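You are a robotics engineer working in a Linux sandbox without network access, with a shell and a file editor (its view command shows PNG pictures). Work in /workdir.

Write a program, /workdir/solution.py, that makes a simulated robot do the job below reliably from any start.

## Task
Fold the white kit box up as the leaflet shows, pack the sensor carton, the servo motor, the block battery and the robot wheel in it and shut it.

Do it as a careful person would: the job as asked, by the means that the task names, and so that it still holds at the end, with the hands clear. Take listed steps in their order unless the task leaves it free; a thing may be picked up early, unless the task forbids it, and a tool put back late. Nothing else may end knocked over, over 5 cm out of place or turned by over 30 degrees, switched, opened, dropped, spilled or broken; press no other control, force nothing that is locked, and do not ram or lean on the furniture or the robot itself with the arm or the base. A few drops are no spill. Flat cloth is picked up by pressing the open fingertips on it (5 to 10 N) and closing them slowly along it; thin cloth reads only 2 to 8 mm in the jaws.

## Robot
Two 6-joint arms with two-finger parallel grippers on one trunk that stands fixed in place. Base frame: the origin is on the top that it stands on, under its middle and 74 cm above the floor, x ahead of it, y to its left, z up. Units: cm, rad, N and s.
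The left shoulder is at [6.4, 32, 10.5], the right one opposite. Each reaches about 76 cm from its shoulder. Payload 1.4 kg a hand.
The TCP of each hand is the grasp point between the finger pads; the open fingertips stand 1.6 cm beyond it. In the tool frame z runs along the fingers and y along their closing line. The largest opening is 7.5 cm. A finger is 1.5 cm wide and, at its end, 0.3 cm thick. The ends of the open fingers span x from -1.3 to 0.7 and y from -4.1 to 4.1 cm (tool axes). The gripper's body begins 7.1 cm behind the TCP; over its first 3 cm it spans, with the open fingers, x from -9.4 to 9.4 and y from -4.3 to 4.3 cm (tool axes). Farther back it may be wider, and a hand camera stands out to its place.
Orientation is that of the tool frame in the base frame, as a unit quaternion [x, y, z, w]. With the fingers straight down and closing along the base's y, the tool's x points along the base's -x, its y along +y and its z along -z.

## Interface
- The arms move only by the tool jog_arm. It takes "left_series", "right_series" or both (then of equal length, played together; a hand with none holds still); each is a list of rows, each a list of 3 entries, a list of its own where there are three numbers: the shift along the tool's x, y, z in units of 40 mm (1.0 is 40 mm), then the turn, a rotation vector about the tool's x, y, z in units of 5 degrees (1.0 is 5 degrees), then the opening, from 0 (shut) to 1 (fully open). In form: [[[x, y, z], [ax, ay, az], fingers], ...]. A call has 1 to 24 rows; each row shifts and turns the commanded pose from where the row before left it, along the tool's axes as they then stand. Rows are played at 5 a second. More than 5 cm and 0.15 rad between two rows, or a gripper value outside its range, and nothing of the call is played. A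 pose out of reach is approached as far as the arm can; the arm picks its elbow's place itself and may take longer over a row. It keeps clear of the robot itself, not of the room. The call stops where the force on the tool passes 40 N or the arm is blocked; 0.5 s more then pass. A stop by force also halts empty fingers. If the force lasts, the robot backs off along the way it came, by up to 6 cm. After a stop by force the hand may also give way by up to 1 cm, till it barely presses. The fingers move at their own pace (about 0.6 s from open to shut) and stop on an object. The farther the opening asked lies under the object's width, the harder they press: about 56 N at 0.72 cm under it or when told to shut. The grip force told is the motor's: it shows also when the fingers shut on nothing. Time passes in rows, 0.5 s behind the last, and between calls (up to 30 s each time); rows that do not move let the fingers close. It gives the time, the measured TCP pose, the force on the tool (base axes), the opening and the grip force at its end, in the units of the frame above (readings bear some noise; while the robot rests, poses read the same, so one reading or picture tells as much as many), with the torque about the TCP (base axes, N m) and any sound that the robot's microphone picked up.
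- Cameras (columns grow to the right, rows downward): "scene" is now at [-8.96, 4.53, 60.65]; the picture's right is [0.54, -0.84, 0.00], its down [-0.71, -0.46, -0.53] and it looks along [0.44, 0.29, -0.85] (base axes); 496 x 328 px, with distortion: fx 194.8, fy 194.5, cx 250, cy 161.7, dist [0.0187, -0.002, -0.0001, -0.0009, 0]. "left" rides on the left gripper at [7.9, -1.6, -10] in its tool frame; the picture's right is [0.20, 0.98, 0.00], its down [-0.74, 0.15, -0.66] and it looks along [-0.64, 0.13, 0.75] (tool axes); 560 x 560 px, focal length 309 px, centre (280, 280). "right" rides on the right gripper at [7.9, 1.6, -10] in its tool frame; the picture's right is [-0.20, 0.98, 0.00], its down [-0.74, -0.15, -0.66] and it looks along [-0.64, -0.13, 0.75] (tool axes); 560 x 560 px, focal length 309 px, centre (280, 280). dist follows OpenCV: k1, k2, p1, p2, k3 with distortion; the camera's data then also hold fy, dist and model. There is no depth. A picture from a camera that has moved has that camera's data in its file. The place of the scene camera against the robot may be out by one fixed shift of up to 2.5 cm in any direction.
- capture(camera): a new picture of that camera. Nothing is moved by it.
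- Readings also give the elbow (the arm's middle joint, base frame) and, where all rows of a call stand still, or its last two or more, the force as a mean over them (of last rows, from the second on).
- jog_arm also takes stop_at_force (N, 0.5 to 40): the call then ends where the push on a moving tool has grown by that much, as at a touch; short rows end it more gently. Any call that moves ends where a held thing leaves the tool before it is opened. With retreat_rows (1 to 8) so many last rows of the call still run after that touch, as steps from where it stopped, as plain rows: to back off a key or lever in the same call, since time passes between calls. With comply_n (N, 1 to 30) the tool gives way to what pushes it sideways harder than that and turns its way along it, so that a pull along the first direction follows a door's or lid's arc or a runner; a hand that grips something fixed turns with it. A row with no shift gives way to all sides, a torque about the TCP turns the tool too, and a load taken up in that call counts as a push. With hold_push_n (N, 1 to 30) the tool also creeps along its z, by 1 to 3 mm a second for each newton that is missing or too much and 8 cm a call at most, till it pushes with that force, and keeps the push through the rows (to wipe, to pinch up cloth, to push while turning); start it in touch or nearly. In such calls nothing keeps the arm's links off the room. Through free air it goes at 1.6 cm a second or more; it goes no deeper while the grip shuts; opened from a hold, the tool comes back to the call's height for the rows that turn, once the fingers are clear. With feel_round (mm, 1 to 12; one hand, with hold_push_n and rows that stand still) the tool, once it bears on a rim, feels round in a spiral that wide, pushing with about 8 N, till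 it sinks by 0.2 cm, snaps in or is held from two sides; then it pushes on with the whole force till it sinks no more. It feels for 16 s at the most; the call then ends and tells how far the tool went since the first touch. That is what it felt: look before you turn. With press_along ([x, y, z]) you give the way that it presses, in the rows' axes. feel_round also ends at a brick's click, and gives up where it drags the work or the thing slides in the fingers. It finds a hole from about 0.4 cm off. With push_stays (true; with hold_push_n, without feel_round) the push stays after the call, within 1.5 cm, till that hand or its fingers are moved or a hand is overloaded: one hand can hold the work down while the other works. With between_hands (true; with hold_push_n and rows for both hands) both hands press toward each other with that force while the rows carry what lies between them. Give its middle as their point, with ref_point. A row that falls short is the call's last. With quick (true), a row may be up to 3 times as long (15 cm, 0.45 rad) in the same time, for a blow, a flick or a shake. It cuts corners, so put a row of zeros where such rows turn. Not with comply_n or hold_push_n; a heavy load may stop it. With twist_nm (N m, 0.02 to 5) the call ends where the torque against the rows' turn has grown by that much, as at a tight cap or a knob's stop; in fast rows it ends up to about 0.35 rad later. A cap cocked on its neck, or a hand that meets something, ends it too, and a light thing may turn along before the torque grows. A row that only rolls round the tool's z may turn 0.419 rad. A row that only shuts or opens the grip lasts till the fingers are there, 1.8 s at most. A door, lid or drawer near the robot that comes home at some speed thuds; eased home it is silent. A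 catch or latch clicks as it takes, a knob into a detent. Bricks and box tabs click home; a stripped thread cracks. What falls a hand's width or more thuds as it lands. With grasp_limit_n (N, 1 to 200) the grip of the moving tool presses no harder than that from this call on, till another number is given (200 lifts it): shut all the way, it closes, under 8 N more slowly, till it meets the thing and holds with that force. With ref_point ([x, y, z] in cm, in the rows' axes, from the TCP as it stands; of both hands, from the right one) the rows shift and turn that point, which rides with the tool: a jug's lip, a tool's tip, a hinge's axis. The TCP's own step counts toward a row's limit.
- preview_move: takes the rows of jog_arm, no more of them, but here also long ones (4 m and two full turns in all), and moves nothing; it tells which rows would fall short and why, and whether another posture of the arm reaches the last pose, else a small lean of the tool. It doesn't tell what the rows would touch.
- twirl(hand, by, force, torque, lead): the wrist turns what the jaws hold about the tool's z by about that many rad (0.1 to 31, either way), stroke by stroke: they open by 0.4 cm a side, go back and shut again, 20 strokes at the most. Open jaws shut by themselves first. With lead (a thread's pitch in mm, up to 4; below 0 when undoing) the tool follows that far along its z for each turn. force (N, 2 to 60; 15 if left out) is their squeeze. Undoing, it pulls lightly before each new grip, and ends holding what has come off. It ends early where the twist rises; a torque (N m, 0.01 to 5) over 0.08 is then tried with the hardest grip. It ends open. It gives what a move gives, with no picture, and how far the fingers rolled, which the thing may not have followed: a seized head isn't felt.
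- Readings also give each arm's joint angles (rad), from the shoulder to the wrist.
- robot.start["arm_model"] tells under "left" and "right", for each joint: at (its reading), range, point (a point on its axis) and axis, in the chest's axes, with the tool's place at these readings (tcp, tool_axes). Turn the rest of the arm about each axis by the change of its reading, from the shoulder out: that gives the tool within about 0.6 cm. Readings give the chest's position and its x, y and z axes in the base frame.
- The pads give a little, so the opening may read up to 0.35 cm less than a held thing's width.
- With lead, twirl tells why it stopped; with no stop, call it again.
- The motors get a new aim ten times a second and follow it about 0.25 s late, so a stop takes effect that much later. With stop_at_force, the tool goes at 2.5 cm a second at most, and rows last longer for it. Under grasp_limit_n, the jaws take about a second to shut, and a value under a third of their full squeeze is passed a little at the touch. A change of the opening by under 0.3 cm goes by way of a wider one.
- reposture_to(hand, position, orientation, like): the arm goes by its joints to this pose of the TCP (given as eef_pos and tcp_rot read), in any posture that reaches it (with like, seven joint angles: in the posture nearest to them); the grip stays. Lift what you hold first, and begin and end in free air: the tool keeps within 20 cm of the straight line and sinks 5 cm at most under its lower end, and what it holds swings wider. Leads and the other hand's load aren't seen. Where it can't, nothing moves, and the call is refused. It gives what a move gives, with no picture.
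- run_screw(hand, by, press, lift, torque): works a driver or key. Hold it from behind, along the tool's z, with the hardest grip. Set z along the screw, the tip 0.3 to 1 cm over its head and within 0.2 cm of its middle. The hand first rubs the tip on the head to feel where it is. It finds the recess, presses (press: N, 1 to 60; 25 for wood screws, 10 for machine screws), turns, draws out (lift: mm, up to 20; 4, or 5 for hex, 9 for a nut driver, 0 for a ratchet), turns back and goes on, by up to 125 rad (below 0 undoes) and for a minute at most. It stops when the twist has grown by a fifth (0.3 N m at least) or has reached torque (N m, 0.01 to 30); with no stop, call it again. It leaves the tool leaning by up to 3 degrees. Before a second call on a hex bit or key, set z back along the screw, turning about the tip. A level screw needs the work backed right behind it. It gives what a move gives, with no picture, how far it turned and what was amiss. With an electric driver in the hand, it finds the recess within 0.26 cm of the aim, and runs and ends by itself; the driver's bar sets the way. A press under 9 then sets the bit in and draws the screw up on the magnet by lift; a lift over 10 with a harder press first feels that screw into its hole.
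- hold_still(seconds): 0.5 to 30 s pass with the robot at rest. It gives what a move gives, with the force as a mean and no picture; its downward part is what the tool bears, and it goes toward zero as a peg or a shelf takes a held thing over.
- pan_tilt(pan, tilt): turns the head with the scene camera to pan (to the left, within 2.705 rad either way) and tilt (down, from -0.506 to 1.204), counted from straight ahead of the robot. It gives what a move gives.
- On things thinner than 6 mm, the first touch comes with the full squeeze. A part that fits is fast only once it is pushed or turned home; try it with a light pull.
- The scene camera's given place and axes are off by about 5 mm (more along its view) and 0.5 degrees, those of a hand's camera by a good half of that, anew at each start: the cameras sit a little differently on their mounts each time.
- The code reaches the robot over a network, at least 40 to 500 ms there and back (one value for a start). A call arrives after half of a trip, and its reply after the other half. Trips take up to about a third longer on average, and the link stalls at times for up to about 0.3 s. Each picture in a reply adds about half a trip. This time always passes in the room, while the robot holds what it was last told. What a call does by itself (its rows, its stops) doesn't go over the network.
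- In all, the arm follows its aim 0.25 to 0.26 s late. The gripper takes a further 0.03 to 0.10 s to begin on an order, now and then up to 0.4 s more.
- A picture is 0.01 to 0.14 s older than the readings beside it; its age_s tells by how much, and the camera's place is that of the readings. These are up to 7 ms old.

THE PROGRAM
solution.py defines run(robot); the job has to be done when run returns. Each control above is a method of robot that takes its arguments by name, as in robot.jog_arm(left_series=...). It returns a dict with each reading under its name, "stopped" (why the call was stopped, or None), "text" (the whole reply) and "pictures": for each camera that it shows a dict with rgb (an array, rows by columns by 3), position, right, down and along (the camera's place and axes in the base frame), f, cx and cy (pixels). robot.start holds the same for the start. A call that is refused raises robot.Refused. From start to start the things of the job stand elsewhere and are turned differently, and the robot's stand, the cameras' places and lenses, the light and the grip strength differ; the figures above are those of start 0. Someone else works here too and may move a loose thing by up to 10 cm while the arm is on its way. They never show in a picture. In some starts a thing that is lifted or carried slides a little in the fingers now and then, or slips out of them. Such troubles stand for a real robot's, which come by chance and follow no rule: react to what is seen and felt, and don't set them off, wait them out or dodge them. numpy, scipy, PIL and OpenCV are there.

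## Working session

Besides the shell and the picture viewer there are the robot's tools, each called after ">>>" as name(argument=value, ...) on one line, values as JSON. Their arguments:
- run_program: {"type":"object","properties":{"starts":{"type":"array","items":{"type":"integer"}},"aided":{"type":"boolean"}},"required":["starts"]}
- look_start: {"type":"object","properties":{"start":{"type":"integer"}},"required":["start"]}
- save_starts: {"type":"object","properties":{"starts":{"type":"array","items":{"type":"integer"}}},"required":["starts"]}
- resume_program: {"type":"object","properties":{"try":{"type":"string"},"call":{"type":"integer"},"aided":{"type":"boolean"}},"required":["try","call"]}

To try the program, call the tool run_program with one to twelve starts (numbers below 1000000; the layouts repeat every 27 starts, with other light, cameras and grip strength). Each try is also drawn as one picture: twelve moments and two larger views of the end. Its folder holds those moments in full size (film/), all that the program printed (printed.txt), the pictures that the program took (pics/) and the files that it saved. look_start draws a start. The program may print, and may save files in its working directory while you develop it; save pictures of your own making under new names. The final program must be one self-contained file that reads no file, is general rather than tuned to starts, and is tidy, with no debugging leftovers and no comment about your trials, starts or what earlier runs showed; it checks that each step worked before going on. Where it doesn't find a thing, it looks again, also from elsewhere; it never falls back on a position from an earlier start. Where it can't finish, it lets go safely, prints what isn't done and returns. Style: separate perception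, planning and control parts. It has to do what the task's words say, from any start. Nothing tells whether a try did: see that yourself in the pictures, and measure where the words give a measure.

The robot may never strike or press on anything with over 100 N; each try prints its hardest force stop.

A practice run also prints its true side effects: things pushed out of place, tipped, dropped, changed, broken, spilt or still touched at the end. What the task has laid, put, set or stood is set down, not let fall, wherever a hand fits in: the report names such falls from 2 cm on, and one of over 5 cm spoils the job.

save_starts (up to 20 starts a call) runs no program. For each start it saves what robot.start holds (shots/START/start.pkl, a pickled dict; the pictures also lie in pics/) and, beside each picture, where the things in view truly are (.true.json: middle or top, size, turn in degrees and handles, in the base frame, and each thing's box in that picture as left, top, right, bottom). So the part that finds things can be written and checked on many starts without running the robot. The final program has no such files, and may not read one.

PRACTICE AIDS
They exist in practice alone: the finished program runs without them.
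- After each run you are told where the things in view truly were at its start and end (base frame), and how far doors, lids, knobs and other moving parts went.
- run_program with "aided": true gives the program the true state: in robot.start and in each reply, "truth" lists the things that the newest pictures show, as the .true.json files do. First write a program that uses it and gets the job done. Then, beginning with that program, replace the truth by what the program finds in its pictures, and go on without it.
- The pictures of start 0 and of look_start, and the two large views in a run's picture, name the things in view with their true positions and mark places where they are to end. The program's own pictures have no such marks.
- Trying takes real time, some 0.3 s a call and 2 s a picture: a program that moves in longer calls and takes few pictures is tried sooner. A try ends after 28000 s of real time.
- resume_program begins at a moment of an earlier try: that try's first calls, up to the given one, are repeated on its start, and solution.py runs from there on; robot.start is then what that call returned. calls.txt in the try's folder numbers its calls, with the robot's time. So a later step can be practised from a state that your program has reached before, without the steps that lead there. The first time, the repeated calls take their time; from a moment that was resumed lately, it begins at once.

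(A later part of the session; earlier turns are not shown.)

```bash
cd /workdir && sed -n 100,190p src/b_zscene.py; cat src/c_zplanner.py
```

```text
    normals = np.vstack([[R[:, 2]] * outline(PANELS[name].outline, 2.5).shape[1] for name, (R, _) in placed.items()])
    ray = unit(points - eye)
    along = np.cross(normals, ways)
    across = unit(np.cross(ray, along))
    ways = np.where(abs(normals[:, 2:]) > 0.9, ways, across * np.sign((across * ways).sum(1))[:, None])
    behind = [eye + (points + gap * ways - eye) * 1.6 for gap in (-0.8, 0.4, 1.2)]
    keep = covered(behind[0], eye, placed) & ~covered(behind[1], eye, placed) & ~covered(behind[2], eye, placed)
    return points[keep], ways[keep]


def match_outline(views, images, points, ways, poses):
    """The pose (x, y, heading), near one of these, at which the images fall most clearly across an outline; and how clearly, up to 1."""
    rng = np.random.default_rng(0)

    def scores(poses, gap, stride):
        pairs = np.array([points - gap * ways, points + gap * ways])[:, None, ::stride]
        placed = pairs @ np.swapaxes(turn(Z, poses[:, 2]), 1, 2) + (poses * [1, 1, 0])[:, None]
        falls = np.tanh([np.subtract(*look_up(view, image, placed)) for view, image in zip(views, images)])
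        seen = np.isfinite(falls).sum(0)
        return (np.nansum(falls, 0) / np.maximum(seen, 1)).mean(1)

    stride = max(len(points) // 30, 1)
    poses = poses[np.argsort(-np.concatenate([scores(chunk, 2.0, stride) for chunk in np.array_split(poses, len(poses) // 1000 + 1)]))]
    for keep, gap, spread in ((60, 1.5, 1.0), (20, 1.0, 0.6), (6, 0.7, 0.3), (2, 0.6, 0.15)):
        tried = poses[:keep, None] + rng.normal(0, spread, (keep, 40, 3)) * [1, 1, 0.06] * (np.arange(40) > 0)[:, None]
        values = scores(tried.reshape(-1, 3), gap, 1).reshape(keep, -1)
        order = np.argsort(-values.max(1))
        poses = tried[order, values.argmax(1)[order]]
    return poses[0], values.max()


def poses_on(edges, x, y, headings, margin, step=2.5):
    places = ground_grid(x, y, step).reshape(-1, 3)
    places = places[(places[:, :2] @ edges[:, :2].T + edges[:, 2]).min(1) > margin]
    return (places[:, None] + np.outer(np.radians(headings), Z)).reshape(-1, 3)


def brightness(views):
    return [log_colours(view, 1.0).mean(2) / 0.15 for view in views]


def find_box(views, angles, edges, near=None):
    """The box's pose and how clearly it shows: anywhere before the robot, or near a pose where it was."""
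    if near is None:
        poses, eye = poses_on(edges, (2, 50), (-45, 46), np.arange(0, 360, 7.5), 0), 60 * Z
    else:
        poses = poses_on(edges, near[0] + np.array([-15, 16]), near[1] + np.array([-15, 16]), np.degrees(near[2]) + np.arange(-48, 49, 6), -5, 2.0)
        eye = (views[0].position - near * [1, 1, 0]) @ turn(Z, near[2])
    return match_outline(views, brightness(views), *silhouette(angles, eye), poses)


def find_leaflet(views, edges, taken):
    """The corners of the leaflet, which stands like a tent clear of the places that are taken, and how clearly it shows."""
    points, ways = outline(LEAFLET[:4], 4.0)
    foot = points[points[:, 2] == 0]
    points, ways = np.vstack([points[len(foot):], foot, foot + Y]), np.vstack([ways[len(foot):], [X] * 2 * len(foot)])
    poses = poses_on(edges, (-70, 90), (-90, 90), np.arange(0, 360, 7.5), 3, 3.0)
    poses = poses[(turn(Z, poses[:, 2])[:, :2, 0] * unit(poses[:, :2])).sum(1) < 0.2]
    poses = poses[(abs((taken - (poses * [1, 1, 0])[:, None]) @ turn(Z, poses[:, 2])) - LEAFLET[1])[..., :2].max(2).min(1) > 3]
    pose, clarity = match_outline(views, brightness(views), points, ways, poses)
    return set_at(LEAFLET, pose), clarity


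def set_at(points, pose):
    return points @ turn(Z, pose[2]).T + pose * [1, 1, 0]


def block(size, middle=(0, 0)):
    return np.array(list(itertools.product((-0.5, 0.5), (-0.5, 0.5), (0, 1)))) * size + [*middle, 0]


def find_tray(views, edges, near=None):
    """The tray's pose and how clearly it shows."""
    images = [cv2.GaussianBlur(3 * coloured(view, 'tray').astype(np.float32), (0, 0), 1.0) for view in views]
    x, y = ((-30, 80), (-95, 95)) if near is None else near[:2, None] + [-14, 15]
    return match_outline(views, images, *outline(block(TRAY_SIZE)[[1, 3, 7, 5]], 2.5), poses_on(edges, x, y, np.arange(0, 90, 10), 5))


# ------------------------------------------------------------------------------------------------------
# The parts
# ------------------------------------------------------------------------------------------------------

# What has the part's colour, as convex bodies in the part's own frame.
LOOKS = {'sensor carton': [block((5.4, 3.6, 1.8))], 'servo motor': [block((3.95, 3.5, 2), (0, -0.3)), block((5.3, 0.3, 2), (0, 0.55))],
         'block battery': [block((3.25, 2.55, 1.7), (-0.6, 0))], 'robot wheel': [np.array([1.65 * level(a) + 1.8 * Z for a in range(0, 360, 20)])]}


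def filled(mask, gap):
    mask = cv2.morphologyEx(mask.astype(np.uint8), cv2.MORPH_CLOSE, np.ones((gap, gap)))
    return cv2.drawContours(mask, cv2.findContours(mask, cv2.RETR_EXTERNAL, cv2.CHAIN_APPROX_SIMPLE)[0], -1, 1, -1)



class Planner:
    """Chooses the hand and the way to do a fold, and where the other hand holds the box down meanwhile."""

    ENOUGH, MOST_LAG = 1.5, 12.0

    def __init__(self, estimate, room):
        self.estimate, self.room, self.rng = estimate, room, np.random.default_rng(0)
        self.lenience = 0.0
        self.forgive()

    @property
    def least(self):
        """The least margin of reach and of room that a way has to have."""
        return np.interp(self.lenience, (1.4, 3.5), (0.3, -0.5))

    def forgive(self):
        self.misgivings, self.bad_holds = collections.Counter(), []

    def distrust(self, task, hand, option, amount):
        """Makes a way that has not worked less likely to be chosen again."""
        self.misgivings[type(task), task.name, hand, str(option)] += amount

    def reach(self, hand, tcp, axes, force):
        """For tool poses in the box frame: the joints' true angles, their aims under the load, and their margin."""
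        heading = self.estimate.heading
        tcp, axes = self.estimate.origin + tcp @ heading.T, heading @ axes
        (q, margin), read = inverse(hand, tcp, axes), self.estimate.joints_for(hand, tcp, axes)
        points, joint_axes, _, _ = arm_chain(hand, q)
        torques = np.stack([(np.cross(a, tcp - c) * (force @ heading.T)).sum(-1) for c, a in zip(points, joint_axes)], -1)
        give = torques / 100 / JOINT_STIFFNESS
        slack = np.min([read - JOINT_MIN, JOINT_MAX - read, read + give - JOINT_MIN, JOINT_MAX - read - give], (0, -1))
        lag = np.linalg.norm(forward(hand, q + give)[0] - tcp, axis=-1)
        return np.stack([q, read + give]), np.min([10 * margin + 0.5, 10 * slack, self.MOST_LAG - lag], 0)

    def space(self, hand, q, opening, panels, skip, shift=0 * X, spin=np.eye(3)):
        """The room that the arm has at these angles and aims, with the box moved so, and the balls that it then fills."""
        centres, radii = arm_balls(hand, q, opening)
        return np.min([self.room.fixed_clearance(centres[0], radii, BLADE_BALLS),
                       body_clearance(hand, centres, radii).min(0),
                       card_clearance((self.room.in_box_frame(centres[0, :, skip:]) - shift) @ spin, radii[skip:], panels)], 0), centres, radii

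    def filled(self, hand, stops):
        """The balls that an arm fills at these stops and at their aims; with no stops, as it is parked."""
        if not stops:
            return PARKED_BALLS[hand]
        *poses, opening = columns(stops)
        return occupied(*arm_balls(hand, self.reach(hand, *poses)[0], opening))

    def ways(self, task):
        """The ways in which a hand can follow one of a task's paths, best first: worth, hand, option, balls."""
        paths = task.paths
        if not paths:
            return []
        ends, (*poses, opening) = np.cumsum([len(path) for *_, path in paths]), columns([stop for *_, path in paths for stop in path])
        panels, found = raised_panels([task.still]), []
        for hand in task.hands:
            (q, margin), other = self.reach(hand, *poses), self.filled(OTHER[hand], task.partner)
            for (cost, option, path), a, b in zip(paths, np.r_[0, ends], ends):
                if margin[a:b].min() > self.least:
                    gaps, centres, radii = self.space(hand, q[:, a:b], opening[a:b], panels, task.touching, *task.box_motion(path))
                    safety = min(margin[a:b].min(), gaps.min() + task.slack, self.ENOUGH)
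                    if task.fetching:
                        safety = min(safety, self.room.box_clearance(*task.fetching[option[:2]], panels).min() - 0.5)
                    balls = np.vstack(centres[:, ::-2]), radii
                    if safety > self.least and (task.hold_on or mutual_clearance(occupied(centres[:, ::-2], radii), other) > ARMS_APART):
                        found.append((safety - cost - self.misgivings[type(task), task.name, hand, str(option)], hand, option, balls))
        return sorted(found, key=lambda way: -way[0])

    def holds(self, hand, task):
        """All ways for a hand to hold the box down for a task, best first: worth, places, axes, points, hovers and balls."""
        places, axes, points, cost = (np.concatenate(parts) for parts in zip(*map(hold_options, task.hold_on)))
        tcp = places - np.einsum('nij,nj->ni', axes, points)
        q, margin = self.reach(hand, tcp, axes, task.hold_force)
        on_the_way = [self.reach(hand, tcp + by, axes, 0 * Z) for by in hovers(places)[:-1]]
        for hover, room in on_the_way:
            margin = np.minimum(margin, room)
            if places[0, 2] > 1:
                margin = np.minimum(margin, body_clearance(hand, *arm_balls(hand, hover[0], 0.0)))
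        ok = np.flatnonzero((margin > self.least) & (self.room.table_margin(self.estimate.origin + places @ self.estimate.heading.T) > 2.5))
        gaps, centres, radii = self.space(hand, q[:, ok], 0.0, raised_panels(task.states, task.hold_clears), 0)
        safety = np.min([margin[ok], gaps, centres[0, :, TIP_BALLS:BLADE_BALLS, 2].min(1) - 0.7], 0)
        cost = cost + np.maximum(q[0, :, 0] - 1.7, 0) + sum(np.linalg.norm(places - place, axis=1) < 2.5 for arm, place in self.bad_holds if arm == hand)
        worth = np.minimum(safety, self.ENOUGH) - cost[ok] - 0.03 * np.linalg.norm(places[ok] - task.near, axis=1)
        order = [i for i in np.argsort(-worth) if safety[i] > self.least]
        balls = np.concatenate(centres[:, order, BLADE_BALLS:-1], 1), np.tile(radii[BLADE_BALLS:-1], 2)
        worth, order = worth[order], ok[order]
        return worth, places[order], axes[order], points[order], np.array([hover[0, order] for hover, _ in on_the_way]), balls

    def with_holder(self, ways, task):
        """The best of these ways together with a place for the other hand."""
        best, holds = (-np.inf, None), {}
        for worth, hand, option, (centres, radii) in ways:
            if OTHER[hand] not in holds:
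                holds[OTHER[hand]] = self.holds(OTHER[hand], task)
            value, places, axes, points, hover, (held, sizes) = holds[OTHER[hand]]
            swept = centres[:, BLADE_BALLS:-1].reshape(-1, 3), np.tile(radii[BLADE_BALLS:-1], len(centres))
            hopeful = np.flatnonzero(worth + value > best[0] + 0.05)
            thick, heavy = swept[1] > 3, sizes > 3
            coarse = mutual_clearance((held[hopeful][:, heavy], sizes[heavy]), (swept[0][thick][::3], swept[1][thick][::3]))
            for chunk in np.array_split(hopeful[coarse > ARMS_APART], max(1, (coarse > ARMS_APART).sum() // 30)):
                if not len(chunk) or worth + value[chunk[0]] < best[0] + 0.05:
                    break
                gap = mutual_clearance((held[chunk], sizes), swept) - ARMS_APART
                if task.holder_moves:
                    gap = np.minimum(gap, 1.5 * mutual_clearance(arm_balls(OTHER[hand], hover[:, chunk], 0.0), (centres[0], radii)).min(0))
                total = np.where(gap > 0, worth + value[chunk] + np.minimum(gap / 1.5 - self.ENOUGH, 0), -np.inf)
                i = chunk[total.argmax()]
                if total.max() > best[0]:
                    best = total.max(), (hand, option, Stop(places[i], axes[i], 0.0, points[i], task.hold_force))
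        return best

    def choose(self, task):
        """The worth of the best way to do a task, and that way: hand, option and the other hand's hold."""
        if any(self.room.table_margin(self.estimate.origin + self.estimate.heading @ point) < 1.5 for point in task.backed):
            return -np.inf, None
        cramped = max(0.5 - self.room.card_room(self.estimate.origin + task.sweep @ self.estimate.heading.T)[1].min(initial=9), 0)
        ways = [(worth - 1.5 * cramped, *way) for worth, *way in self.ways(task)]
        if task.sequel:
            sequels = [task.sequel(*way[1:3]) for way in ways]
            worths = {sequel: self.choose(sequel)[0] - self.ENOUGH * bool(sequel.hold_on) for sequel in set(sequels)}
            ways = sorted(((way[0] + min(worths[sequel] - 0.5, 0) / 2, *way[1:]) for way, sequel in zip(ways, sequels)
                           if np.isfinite(worths[sequel])), key=lambda way: -way[0])
        if task.hold_on:
            return self.with_holder(ways, task)
        return (ways[0][0], (*ways[0][1:3], None)) if ways else (-np.inf, None)

    def grips(self, hand, part, others):
        """The ways in which a hand can take a part up from among others, each with a cost and the balls that the arm fills."""
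        found, solids = [], [Solid(other.corners()) for other in others]
        for option in itertools.product(range(0, 360, 30 if part.round else 90), (0, -15, 15, -30, 30)):
            grip = part.grip(*option).seen_from(part.place, part.axes)
            q = self.estimate.joints_for(hand, grip.tcp + np.outer((0, 3, Pack.HEIGHT), Z), np.array([grip.axes] * 3))
            centres, radii = arm_balls(hand, q, grip.opening)
            reach = 10 * min(inverse(hand, grip.tcp + Pack.HEIGHT * Z, grip.axes)[1], np.minimum(q - JOINT_MIN, JOINT_MAX - q).min())
            room = min(self.room.fixed_clearance(centres[:, BLADE_BALLS:], radii[BLADE_BALLS:]).min(), body_clearance(hand, centres, radii).min(),
                       mutual_clearance((centres, radii), PARKED_BALLS[OTHER[hand]]).min() - ARMS_APART)
            gap = min([(solid.distance(centres) - radii).min() for solid in solids] + [1])
            if min(reach, room) > self.least:
                found.append((abs(option[1]) / 40 + max(1 - reach, 0) + 1.5 * max(0.5 - gap, 0), option, (centres, radii)))
        return found

    def outlooks(self, hand, focus, distances, other, count=3000):
        """Random free postures in which a hand's camera has this point in view above the fingers."""
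        rng = np.random.default_rng(self.rng.integers(1 << 30))
        R = turn(Z, rng.uniform(0, 2 * np.pi, count)) @ turn(Y, rng.uniform(0, 1, count) + np.pi) @ turn(Z, rng.uniform(0, 2 * np.pi, count))
        ray = unit(np.c_[rng.uniform(-0.45, 0.45, count), rng.uniform(-0.55, -0.3, count), np.ones(count)]) @ CAMERA_AXES[hand].T
        p = focus - np.einsum('nij,nj->ni', R, CAMERA_PLACE[hand] + rng.uniform(*distances, (count, 1)) * ray)
        q = self.estimate.joints_for(hand, p, R)
        steep = np.einsum('nj,nj->n', R[:, 2], ray) < -0.65
        ok = np.flatnonzero((inverse(hand, p, R)[1] > 0.05) & (np.minimum(q - JOINT_MIN, JOINT_MAX - q).min(1) > 0.1) & steep)
        ok = ok[self.room.clearance(hand, q[ok], 4.0, other, self.room.panels()) > 2.5]
        return q[ok], p[ok], R[ok]

    def calibration_postures(self, hand, other, count=5):
        """Low postures with the box in view that tell the most about an arm's errors."""
        estimate = self.estimate
        q = self.rng.uniform([-1.4, -0.6, 0.9, -0.3, 0.6, -1.9], [1.5, 1.0, 2.5, 1.45, 2.5, 1.9], (120000, 6))
        p, R = forward(hand, q)
        eyes = p + R @ CAMERA_PLACE[hand]
        x, y, z = np.einsum('nij,ni->jn', R @ CAMERA_AXES[hand], estimate.origin - eyes)
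        in_view = (abs(x) < 0.3 * z) & (abs(y + 0.4 * z) < 0.2 * z) & (np.linalg.norm(estimate.origin - eyes, axis=1) < 32)
        ok = np.flatnonzero(in_view & (abs(p[:, 2] - 10) < 4) & (R[:, 2, 2] < -0.6) & (abs(p[:, 0] - 23) < 15))[:400]
        ok = ok[self.room.clearance(hand, q[ok], FULL_OPENING, other, []) > 2.9][:150]
        observations = [estimate.observation(hand, q[i], eyes[i]) for i in ok]
        at_tips = np.vstack([np.zeros(39)] + [estimate.observation(hand, q[i], p[i])[:3] for i in ok])
        P, noise, chosen = estimate.covariance, 2 * np.diag(estimate.PICTURE_SPREAD ** 2), []
        for _ in range(min(count, len(ok))):
            after = [P - P @ H.T @ np.linalg.solve(H @ P @ H.T + noise, H @ P) for H in observations]
            best = np.argmin(np.tensordot(after, at_tips.T @ at_tips))
            P = after[best]
            chosen.append(q[ok[best]])
        return sorted(chosen, key=lambda q: q[5])

    def overlook(self, hand, place, now, other, elsewhere=False):
        """A posture from which the hand's camera looks steeply down on this place, or None."""
        q, p, R = self.outlooks(hand, place, (23, 30), other)
        steepness = unit(p + R @ CAMERA_PLACE[hand] - place)[:, 2]
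        effort = np.linalg.norm(q - now, axis=1)
        return q[(effort / 10 - 3 * steepness + 3 * elsewhere * (effort < 0.8)).argmin()] if len(q) else None

    def viewpoint(self, hand, hinges, now, other, elsewhere=False):
        """A posture, not far from the present one, from which the box and these hinges show well."""
        placed, estimate = fold(self.estimate.angles), self.estimate
        focus = np.mean([PANELS[name].outline.mean(0) @ placed[name][0][:, :2].T + placed[name][1] for name in hinges] or [-3 * X], 0)
        q, p, R = self.outlooks(hand, estimate.origin + estimate.heading @ (0.75 * focus), (22, 30), other)
        effort = np.linalg.norm((q - now) * [1.5, 1.5, 1.2, 1, 1, 0.5], axis=1)
        costs = {}
        for i in np.argsort(effort + 9 * elsewhere * (effort < 0.7))[:320 if elsewhere else 120:4]:
            view = View.planned(hand, p[i], R[i])
            hide_own_hand(view, p[i], R[i], 0.0)
            hide_robot(view, [other])
            doubt, points = estimate.doubt_after(view, hand, q[i], hinges)
            costs[i] = doubt + 300 / (points + 1) + effort[i] / 4
        return q[min(costs, key=costs.get)] if costs else None

    def merit(self, tasks, pose=None):
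        """How many of these tasks go in a row with the box where it is, or at this pose, give or take a share for how well they go.

        If not even the first one goes, the merit is negative by as much as is missing.
        """
        estimate = copy.copy(self.estimate)
        estimate.x = np.r_[estimate.x[:36], estimate.x[36:] if pose is None else pose]
        planner, worths = copy.copy(self), []
        planner.estimate, planner.room = estimate, copy.copy(self.room)
        planner.room.estimate = estimate
        if pose is not None and Moves.apart(pose, self.estimate.x[36:]) > 3:
            planner.forgive()
        if pose is not None and planner.choose(Slide(estimate.angles, np.zeros((1, 3))))[1] is None:
            return -np.inf
        for task in tasks:
            worth = planner.choose(task)[0] - self.ENOUGH * bool(task.hold_on)
            missing = task.least_worth - self.lenience - worth
            if missing > 0:
                break
            worths.append(worth)
        return len(worths) + max(min(worths), -1.5) / 2 if worths else -missing

    def goal_for(self, tasks, moves):
        """The best of the poses to slide the box to for these tasks, or None. Where none is good enough, it asks for less."""
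        merits = {}
        for node in itertools.islice(moves.promising(tasks), 60):
            merits[node] = self.merit(tasks, moves.poses[node])
            if max(merits.values()) > 0.3 + len(tasks) * (1 - len(merits) / 60):
                break
        for _ in range(2):
            if -np.inf < max(merits.values(), default=1) < 0.85:
                around = moves.around(max(merits, key=merits.get))
                merits.update({node: self.merit(tasks, moves.poses[node]) for node in around if node not in merits})
        merits[None] = max(self.merit(tasks[:1]) + 0.2, -2)
        goal = max(merits, key=merits.get)
        if goal is None or merits[goal] < 0:
            self.lenience += min(0.25 - merits[goal], 0.7 if goal is None else 2)
        return goal


class Moves:
    """The poses on the table to which the box can be slid from where it is, and the ways there."""

    AXES = np.arange(12, 39, 2), np.arange(-34, 35, 2), np.radians(np.arange(0, 360, 10))
    SWEET_SPOT = np.array([26, 0])
    FOOTING = np.vstack([PANELS['bottom'].outline @ np.eye(2, 3), -8 * X])  # the open lid draws the box's weight backward

    def __init__(self, estimate, room, shunned=()):
        self.room, self.now, self.poses = room, estimate.x[36:].copy(), np.stack(np.meshgrid(*self.AXES, indexing='ij'), -1).reshape(-1, 3)
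        placed = fold(estimate.angles)
        rim = np.vstack([np.linspace(panel.outline, np.roll(panel.outline, 1, 0), 4)[1:].reshape(-1, 2) @ placed[name][0][:, :2].T + placed[name][1]
                         for name, panel in PANELS.items()])
        rim = rim[np.unique((rim / [2, 2, 6]).round(), axis=0, return_index=True)[1]]
        things, feet = (gaps.min(-1) for gaps in room.card_room(self.placed(rim)))
        self.footing = room.table_margin(self.placed(self.FOOTING)).min(-1)
        self.free = (things > 1.5) & (feet > -3) & (self.footing > 1)
        toll = 1 + 15 * np.maximum(2 - things, 0) + np.maximum(1 - feet, 0) + 2 * np.maximum(-1 - self.footing, 0)
        reach = self.reach(Slide(estimate.angles, np.zeros((1, 3))))
        toll += np.maximum(np.hypot(self.poses[:, 0] - 24, self.poses[:, 1] / 2.2) - 9, 0) / 3 + 8 * np.clip(1 - reach, 0, 2)
        self.free &= reach > 0.8
        for pose in shunned:
            self.free &= self.apart(self.poses, pose) > 5
            toll += 30 * (self.apart(self.poses, pose) < 2.3)
        index = np.arange(len(self.poses)).reshape([len(axis) for axis in self.AXES])
        links = []
        for step in itertools.product((-1, 0, 1), repeat=3):
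            a, b = index.ravel(), np.roll(index, step, (0, 1, 2)).ravel()
            length = self.apart(self.poses[a], self.poses[b])
            links.append(np.c_[length * (toll[a] + toll[b]) / 2, a, b][length < 5])
        cost, a, b = np.vstack(links).T
        self.cost, self.before = dijkstra(coo_matrix((cost, (a.astype(int), b.astype(int)))), return_predecessors=True,
                                          indices=self.apart(self.poses, self.now).argmin())

    @staticmethod
    def apart(a, b):
        return np.hypot(np.linalg.norm((a - b)[..., :2], axis=-1), 24 * np.sin((a - b)[..., 2] / 2))

    def placed(self, points):
        return points @ np.swapaxes(turn(Z, self.poses[:, 2]), 1, 2) + (self.poses * [1, 1, 0])[:, None]

    def reach(self, slide):
        """How well the better hand can grip a wall at each pose."""
        margins = [np.zeros(len(self.poses))]
        for hand, (_, option) in itertools.product(HANDS, slide.options[::2]):
            grip = slide.legs(*option)[1][0]
            tcp, axes = self.placed(grip.tcp[None])[:, 0], turn(Z, self.poses[:, 2]) @ grip.axes
            nearest_corner = np.linalg.norm((tcp[:, None] + np.array([(-9, 0, -8), (9, 0, -11)]) @ np.swapaxes(axes, 1, 2) - shoulder(hand))[..., :2], axis=2).min(1)
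            margins.append(np.minimum(10 * inverse(hand, tcp, axes)[1], nearest_corner - 12))
        return np.max(margins, 0)

    def promising(self, tasks):
        """Well spread poses, those first that bring the work between the arms at the least effort."""
        work = self.placed(np.mean([task.middle for task in tasks], 0)[None])[:, 0, :2]
        facing = turn(Z, self.poses[:, 2]) @ np.mean([task.facing for task in tasks], 0)
        cost = np.linalg.norm((work - self.SWEET_SPOT) / [4, 8], axis=1) - 2 * facing[:, 0] + self.cost / 60
        cost -= 2 * tasks[0].crosswise * np.minimum(abs(np.sin(self.poses[:, 2])), 0.85)
        backed = [point for task in tasks for point in task.backed]
        cost[~self.free | (self.room.table_margin(self.placed(np.array([0 * X] + backed))).min(1) < 2.5)] = np.inf
        while np.isfinite(cost.min()):
            best = cost.argmin()
            yield best
            distance = self.apart(self.poses, self.poses[best])
            cost += np.where(distance < 3, np.inf, 1.5 * np.exp(-(distance / 7) ** 2))

    def around(self, node):
        return np.flatnonzero(self.free & (self.apart(self.poses, self.poses[node]) < 3))

    def way_to(self, goal):
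        """The poses on the way to a goal, in the box's present frame."""
        nodes = [goal]
        while self.before[nodes[-1]] >= 0:
            nodes.append(self.before[nodes[-1]])
        way = np.vstack([self.now, self.poses[nodes[-2::-1] or [goal]]]) - self.now
        way[:, 2] = np.unwrap(way[:, 2])
        way[1:-1] = (way[:-2] + way[1:-1] + way[2:]) / 3
        return way[1:] @ turn(Z, self.now[2])
```

```bash
cd /workdir && cat tools/lib.py; grep -n "LEAFLET" src/*.py; ls runs/056_start210/pics | head -20; sed -n 1,99p src/b_zscene.py
```

```text
import os; os.environ["OMP_NUM_THREADS"]=os.environ["OPENBLAS_NUM_THREADS"]="1"
import glob,pickle
_src=''.join(open(f).read() for f in sorted(glob.glob('/workdir/src/[a-e]_*.py'))+['/workdir/dev/harness.py']); open('/tmp/libsrc.py','w').write(_src)
exec(compile(_src,'/tmp/libsrc.py','exec'))
def load(run):
    d=glob.glob('/workdir/runs/%s'%run)[0]; return [x for f in sorted(glob.glob(d+'/log*.pkl')) for x in pickle.load(open(f,'rb'))],pickle.load(open(d+'/states.pkl','rb'))
def estimate_at(states,call):
    E=Estimate(); c=[l for l in states['looks'] if l[0]>=call] or states['looks'][-1:]; vars(E).update(pickle.loads(c[0][2])); return E
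def show(log,states,calls):
    for i in calls:
        n,k,r=log[i]
        if 'time' not in r: print(i,n,k); continue
        E=estimate_at(states,i); o=''
        for h in HANDS:
            if h+'_series' not in k and n=='jog_arm' and not r['stopped']: continue
            q=inverse(h,np.array(r[h+'_eef_pos']),Rotation.from_quat(r[h+'_tcp_rot']).as_matrix())[0]; p,R=E.true_pose(h,q)
            o+=' %s n%d tip%s F%s w%.2f g%.0f'%(h[0],len(k.get(h+'_series',[])),((p+R@fingertip(0,0)-E.origin)@E.heading).round(2),(np.array(r[h+'_ft_force'])@E.heading).round(0),r[h+'_gripper_width'],r[h+'_gripper_force'])
        print(i,n[:3],'t%.1f'%r['time'],o,r.get('heard') or '',(r['stopped'] or '')[:200])

def picture(log,i):
    p=dict(list(log[i][2]['pictures'].values())[0])
    if isinstance(p['rgb'],bytes): p['rgb']=cv2.imdecode(np.frombuffer(p['rgb'],np.uint8),1)[...,::-1].copy()
    return p
def captures(log):
    t=0; out=[]
    for i,(n,k,r) in enumerate(log):
        t=r.get('time',t)
        if n=='capture': out.append((t,i,k['camera']))
    return out

class Fake:
    def __init__(s,run,call=10**6):
        s.log,s.S=load(run); s.E=s.estimate=estimate_at(s.S,call); s.room=Room(s.E); s.room.table_edges,s.room.walls,solids,s.tray=s.S['room']
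        for k,faces in solids.items(): s.room.solids[k]=Solid.__new__(Solid); s.room.solids[k].faces=faces
        s.planner=Planner(s.E,s.room); s.angles=s.E.angles
def ang(A): return ' '.join('%s%.0f'%(SHORT[k],a) for k,a in A.items() if abs(a)>1)
def call_at(log,t): return next(i for i,x in enumerate(log) if x[2].get('time',0)>=t)
src/b_zscene.py:9:LEAFLET = np.array([(9.65, -21, 0), (9.65, 21, 0), (0, 21, 26.5), (0, -21, 26.5), (-9.65, -21, 0), (-9.65, 21, 0)])
src/b_zscene.py:153:    points, ways = outline(LEAFLET[:4], 4.0)
src/b_zscene.py:158:    poses = poses[(abs((taken - (poses * [1, 1, 0])[:, None]) @ turn(Z, poses[:, 2])) - LEAFLET[1])[..., :2].max(2).min(1) > 3]
src/b_zscene.py:160:    return set_at(LEAFLET, pose), clarity
000_left.json
000_left.png
000_right.json
000_right.png
000_scene.json
000_scene.png
002_scene.json
002_scene.png
004_scene.json
004_scene.png
006_scene.json
006_scene.png
008_scene.json
008_scene.png
010_scene.json
010_scene.png
012_scene.json
012_scene.png
014_scene.json
014_scene.png


# ------------------------------------------------------------------------------------------------------
# The table and what stands on it, as the head camera shows them
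# ------------------------------------------------------------------------------------------------------

TABLE_HEIGHT = 74
TRAY_SIZE, TRAY_FLOOR = np.array([20, 19.5, 1.2]), 0.4
LEAFLET = np.array([(9.65, -21, 0), (9.65, 21, 0), (0, 21, 26.5), (0, -21, 26.5), (-9.65, -21, 0), (-9.65, 21, 0)])

# Each thing's hue, how far it may be off, and its least saturation.
COLOURS = {'sensor carton': (23, 9, 0.43), 'servo motor': (222, 25, 0.33), 'block battery': (0, 12, 0.33), 'robot wheel': (47, 11, 0.38),
           'tray': (130, 45, 0.25)}


def look_up(view, image, points):
    """An image's values where these points show; NaN where they do not."""
    local = (points - view.position) @ view.axes
    pixels = view.pixels(local)
    values = nearest(image, pixels)
    values[~view.sees(pixels) | (local[..., 2] < 3)] = np.nan
    return values


def coloured(view, name):
    """Where a picture has the colour of this thing, with the cast of the light taken out."""
    rgb = cv2.GaussianBlur(view.rgb.astype(np.float32), (0, 0), 0.6) + 3
    plain = rgb[(rgb[..., 1] < 1.1 * rgb[..., 0]) & (rgb[..., 1] > 45) & (rgb[..., 0] < 250)]
    cast = plain / plain[:, 1:2]
    cast = np.median(cast[cast[:, 2] >= np.percentile(cast[:, 2], 60)], 0)
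    hue, saturation, value = cv2.split(cv2.cvtColor((rgb / cast).astype(np.float32), cv2.COLOR_RGB2HSV))
    middle, reach, least = COLOURS[name]
    return (abs((hue - middle + 180) % 360 - 180) < reach) & (saturation > least) & (value > 28) & (view.hidden == 0)


def ground_grid(x, y, step):
    return np.stack(np.meshgrid(np.arange(*x, step), np.arange(*y, step), [0.0], indexing='ij'), -1)[:, :, 0]


def table_edges(views):
    """The four edges of the table, each as a, b, c with a x + b y + c the distance inside it."""
    grid = ground_grid((-110, 111), (-110, 111), 1.0)
    tints_and_brightness = np.array([[1, 1, 0], [0, -1, 1], [-1, 0, 0]])
    top = np.ma.median(np.ma.masked_invalid([look_up(view, log_colours(view, 1.0), grid) @ tints_and_brightness for view in views]), 0)
    under_robot = top[(abs(grid[..., 0] - 8) < 12) & (abs(grid[..., 1]) < 34) & ~top.mask[..., 0]].data
    offset = (top - np.median(under_robot[under_robot[:, 0] < np.median(under_robot[:, 0])], 0)).filled(0)
    gain = np.clip(1.6 - np.linalg.norm(offset[..., :2], axis=-1) / 0.07, -0.6, offset[..., 2] < 0.3) * ~top.mask[..., 0] - 0.15

    def best_sides(degrees):
        sums = cv2.integral(cv2.warpAffine(gain, cv2.getRotationMatrix2D((110, 110), -degrees, 1), gain.shape))
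        sides = np.array([100, 125, 90, 130])
        for k in [0, 1, 2, 3] * 3:
            tried = np.tile(sides, (105, 1))
            tried[:, k] = 114 + np.arange(105) if k % 2 else 106 - np.arange(105)
            totals = sums[tried[:, 1], tried[:, 3]] - sums[tried[:, 0], tried[:, 3]] - sums[tried[:, 1], tried[:, 2]] + sums[tried[:, 0], tried[:, 2]]
            sides = tried[totals.argmax()]
        return totals.max(), degrees, sides - 110.5

    _, degrees, sides = max(map(best_sides, np.arange(-45.0, 45.0)), key=lambda found: found[0])
    return np.array([np.r_[sign * level(degrees + quarter)[:2], -sign * side] for sign, quarter, side in zip((1, -1, 1, -1), (0, 0, 90, 90), sides)])


def beyond(edge, edges, views):
    """Whether a 'wall', a 'bench' or the 'floor' lies beyond an edge of the table, told by parallax."""
    grid = ground_grid((-120, 121), (-120, 121), 1.0).reshape(-1, 3)
    inside = grid[:, :2] @ edges[:, :2].T + edges[:, 2]
    strip = grid[(abs(grid[:, :2] @ edge[:2] + edge[2] + 19) < 15) & (np.sort(inside, 1)[:, 1] > 5)]
    details = [(log_colours(view, 1.5) - log_colours(view, 5)).mean(2) for view in views]
    planes = {'wall': [(np.r_[edge[:2], 0], edge[2] + gap) for gap in (-2, 1, 4)], 'bench': [(Z, 0), (Z, -4)], 'floor': [(Z, TABLE_HEIGHT)]}

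    def agreement(normal, offset):
        pairs = []
        for a, b in itertools.permutations(range(len(views)), 2):
            eye = views[a].position
            points = eye - (strip - eye) * ((eye @ normal + offset) / ((strip - eye) @ normal))[:, None]
            pairs.append([look_up(views[a], details[a], strip), look_up(views[b], details[b], points)])
        pairs = np.tanh(np.hstack(pairs) / 0.02)
        pairs = pairs[:, np.isfinite(pairs).all(0)]
        return np.corrcoef(pairs)[0, 1] if pairs.shape[1] > 500 else 0

    scores = {kind: max(agreement(*plane) for plane in options) for kind, options in planes.items()}
    scores['wall'] = max(scores['wall'] + 0.1, 0.3)
    return max(scores, key=scores.get)


def outline(corners, spacing):
    """Points round a flat convex polygon, and the ways out of it."""
    rows = []
    for a, b in zip(corners, np.roll(corners, -1, 0)):
        n, along = max(round(np.linalg.norm(b - a) / spacing), 1), unit(b - a)
        out = a - corners.mean(0)
        rows += [(a + (b - a) * (k + 0.5) / n, unit(out - along * (out @ along))) for k in range(n)]
    return np.swapaxes(rows, 0, 1)


def silhouette(angles, eye):
    """Points round the box where, seen from the eye, the table shows beside it, and the ways out there."""
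    placed = fold(angles)
    points, ways = np.hstack([outline(PANELS[name].outline @ R[:, :2].T + t + CARD / 2 * R[:, 2], 2.5) for name, (R, t) in placed.items()])
```

```bash
cd /workdir && cat > /tmp/t30.py <<'E'
exec(open('/workdir/tools/lib.py').read())
import sys
def head(run,n=7):
    log,S=load(run); views=[]; last=None
    for i,(nm,k,r) in enumerate(log):
        if 'time' in r and 'left_eef_pos' in r: last=r
        if nm=='capture' and k['camera']=='scene':
            v=View(picture(log,i))
            hide_robot(v,[arm_balls(h,inverse(h,np.array(last[h+'_eef_pos']),Rotation.from_quat(last[h+'_tcp_rot']).as_matrix())[0],last[h+'_gripper_width']) for h in HANDS])
            views.append(v)
            if len(views)==n: break
    return views
if __name__=='__main__':
  rows=[]
  for run in sys.argv[1:]:
    views=head(run); edges=table_edges(views); A=Estimate().angles
    (box,bs),(tray,ts)=find_box(views,A,edges),find_tray(views,edges)
    for view in views: view.hide(set_at(np.vstack([panel.outline for panel in PANELS.values()]) @ np.eye(2, 3), box))
    L,s=find_leaflet(views,edges,np.array([0*X,*map(shoulder,HANDS),box*[1,1,0],tray*[1,1,0]]))
    print(run,L.mean(0),s)
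    ims=[]
    for v in views[::2]+[]:
        im=np.ascontiguousarray(v.rgb.copy()); loc=(L-v.position)@v.axes
        if (loc[:,2]>3).all(): cv2.polylines(im,[v.project(L[:4]).astype(np.int32)],True,(255,0,0),1)
        ims.append(im)
    rows.append(np.hstack(ims))
  cv2.imwrite('/workdir/view/leaf.png',np.vstack(rows)[...,::-1])
E
time python3 /tmp/t30.py 056_start210 056_start199 055_start183; ls runs | tail -40 | tr '\n' ' '
```

```text
056_start210 [42.85  7.12  8.83] 0.42768365150373994
056_start199 [-19.08  -6.16   8.83] 0.4814874202464566
050_start133 051_start108 052_start108 053_start108 054_start137 054_start141 054_start143 054_start144 054_start147 054_start148 054_start149 054_start152 054_start153 054_start154 054_start157 054_start158 055_start163 055_start174 055_start175 055_start176 055_start177 055_start179 055_start181 055_start182 055_start184 055_start185 055_start186 055_start188 056_start192 056_start193 056_start194 056_start195 056_start196 056_start199 056_start200 056_start205 056_start207 056_start210 056_start211 056_start214 Traceback (most recent call last):
  File "/tmp/t30.py", line 16, in <module>
    views=head(run); edges=table_edges(views); A=Estimate().angles
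  File "/tmp/t30.py", line 4, in head
    log,S=load(run); views=[]; last=None
          ~~~~^^^^^
  File "<string>", line 6, in load
IndexError: list index out of range

real	0m8.770s
user	0m8.607s
sys	0m0.164s
```

```bash
cd /workdir && python3 /tmp/t30.py 056_start210 056_start199 055_start186 054_start141
```

```text
056_start210 [42.85  7.12  8.83] 0.42768365150373994
056_start199 [-19.08  -6.16   8.83] 0.4814874202464566
055_start186 [38.22  2.72  8.83] 0.39446972293609933
054_start141 [-18.56  -7.49   8.83] 0.39357007769021113
```

View /workdir/view/leaf.png

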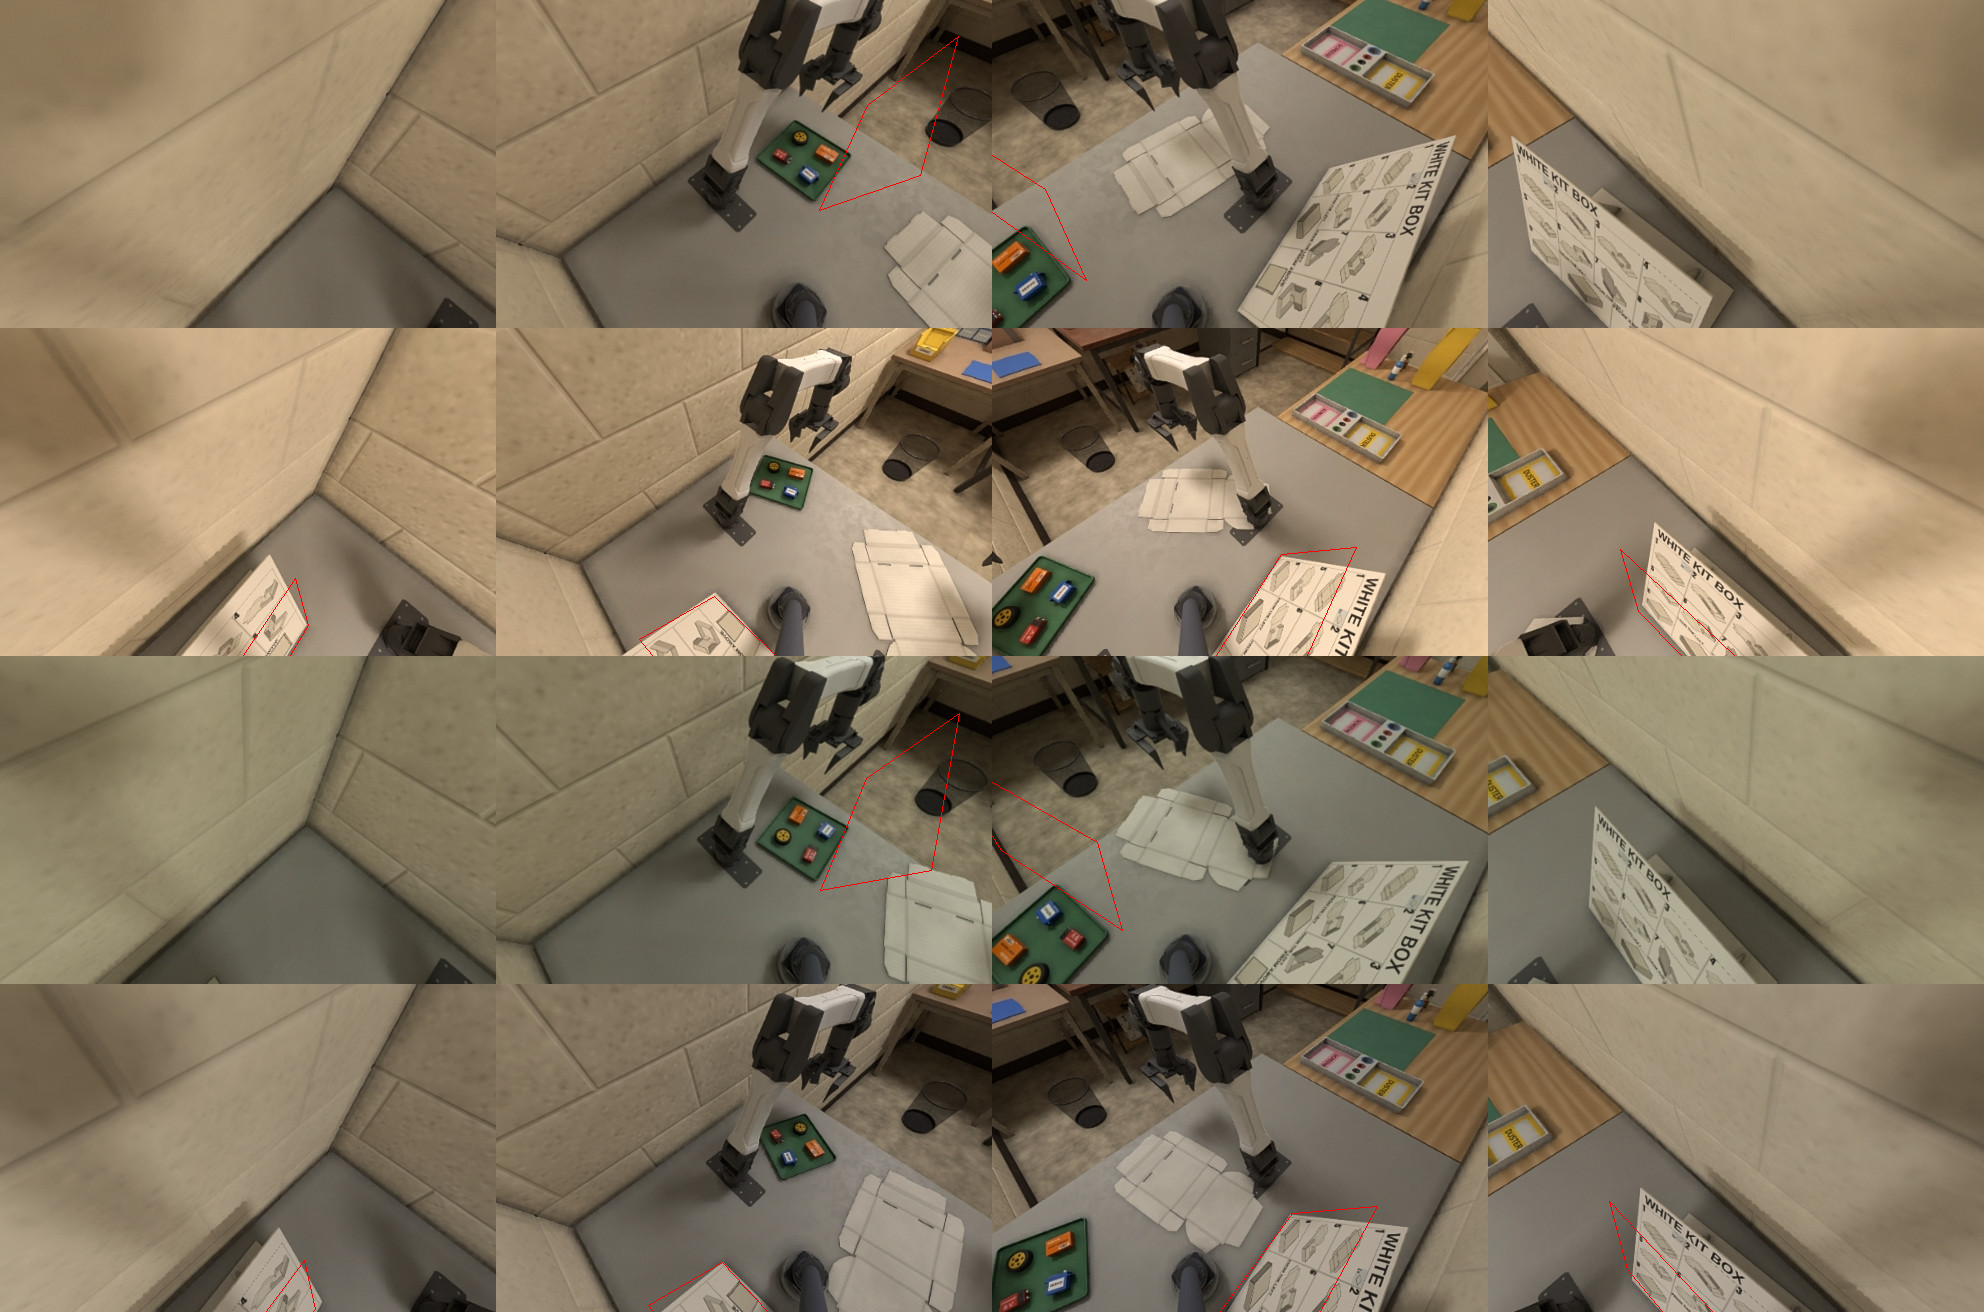

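```bash
cd /workdir && python3 - <<'E'
exec(open('tools/ed.py').read())
sub('src/b_zscene.py',"""    pose, clarity = match_outline(views, brightness(views), points, ways, poses)
    return set_at(LEAFLET, pose), clarity""","""    images = brightness(views)
    table = np.nanmedian([look_up(view, image, poses_on(edges, (0, 40), (-40, 40), [0], 3)) for view, image in zip(views, images)])
    pose, clarity = match_outline(views, [np.maximum(image, table) for image in images], points, ways, poses)
    return set_at(LEAFLET, pose), clarity""")
E
cat > /tmp/t31.py <<'E'
__name__='x'
exec(open('/tmp/t30.py').read())
for run in sys.argv[1:]:
    views=head(run); edges=table_edges(views); A=Estimate().angles
    (box,bs),(tray,ts)=find_box(views,A,edges),find_tray(views,edges)
    for view in views: view.hide(set_at(np.vstack([panel.outline for panel in PANELS.values()]) @ np.eye(2, 3), box))
    L,s=find_leaflet(views,edges,np.array([0*X,*map(shoulder,HANDS),box*[1,1,0],tray*[1,1,0]]))
    print(run,int(run.split('start')[1])%27,L.mean(0)[:2],round(s,2),'box %.2f tray %.2f'%(bs,ts),flush=True)
E
R=($(ls runs | grep '^05[456]')); (python3 /tmp/t31.py ${R[@]:0:18} > /tmp/a.txt &  python3 /tmp/t31.py ${R[@]:18} > /tmp/b.txt; wait); cat /tmp/a.txt /tmp/b.txt
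```

```text
054_start137 2 [-24.09  23.16] 0.41 box 0.80 tray 0.88
054_start141 6 [-18.87  -7.49] 0.42 box 0.61 tray 0.60
054_start143 8 [-22.    18.64] 0.35 box 0.71 tray 0.77
054_start144 9 [-22.06  13.55] 0.42 box 0.69 tray 0.71
054_start147 12 [-21.75 -18.53] 0.47 box 0.82 tray 0.85
054_start148 13 [-18.82   4.74] 0.37 box 0.62 tray 0.53
054_start149 14 [-28.89  21.55] 0.35 box 0.46 tray 0.58
054_start152 17 [54.44 -8.13] 0.59 box 0.77 tray 0.57
054_start153 18 [-23.01  16.83] 0.29 box 0.67 tray 0.79
054_start154 19 [ 56.19 -13.4 ] 0.34 box 0.59 tray 0.60
054_start157 22 [-20.23 -11.07] 0.42 box 0.80 tray 0.82
054_start158 23 [-19.24 -28.28] 0.47 box 0.70 tray 0.66
055_start163 1 [-18.06  30.08] 0.36 box 0.58 tray 0.81
055_start174 12 [-20.43 -30.71] 0.39 box 0.72 tray 0.71
055_start175 13 [-18.28   0.88] 0.41 box 0.65 tray 0.55
055_start176 14 [-30.61  21.57] 0.27 box 0.67 tray 0.80
055_start177 15 [-22.82  17.4 ] 0.24 box 0.75 tray 0.75
055_start179 17 [55.28 -6.05] 0.43 box 0.59 tray 0.46
055_start181 19 [ 56.54 -12.44] 0.52 box 0.85 tray 0.90
055_start182 20 [-27.74   9.41] 0.37 box 0.80 tray 0.53
055_start184 22 [-20.14 -11.44] 0.43 box 0.74 tray 0.88
055_start185 23 [-20.55 -27.86] 0.44 box 0.76 tray 0.86
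055_start186 24 [-21.03 -28.18] 0.34 box 0.68 tray 0.75
055_start188 26 [-25.02  27.72] 0.37 box 0.79 tray 0.71
056_start192 3 [-27.52 -16.35] 0.4 box 0.52 tray 0.67
056_start193 4 [-18.53 -12.64] 0.45 box 0.69 tray 0.78
056_start194 5 [-20.81 -13.41] 0.54 box 0.72 tray 0.69
056_start195 6 [-18.62  -6.59] 0.48 box 0.84 tray 0.86
056_start196 7 [ 51.25 -22.94] 0.57 box 0.89 tray 0.97
056_start199 10 [-21.12  -7.01] 0.41 box 0.39 tray 0.67
056_start200 11 [ 51.79 -17.54] 0.58 box 0.92 tray 0.80
056_start205 16 [ 54.11 -10.19] 0.53 box 0.69 tray 0.68
056_start207 18 [-22.59  18.36] 0.25 box 0.72 tray 0.93
056_start210 21 [-14.15 -30.43] 0.48 box 0.57 tray 0.86
056_start211 22 [-20.78 -11.74] 0.47 box 0.62 tray 0.59
056_start214 25 [-27.14   1.54] 0.53 box 0.72 tray 0.88
```

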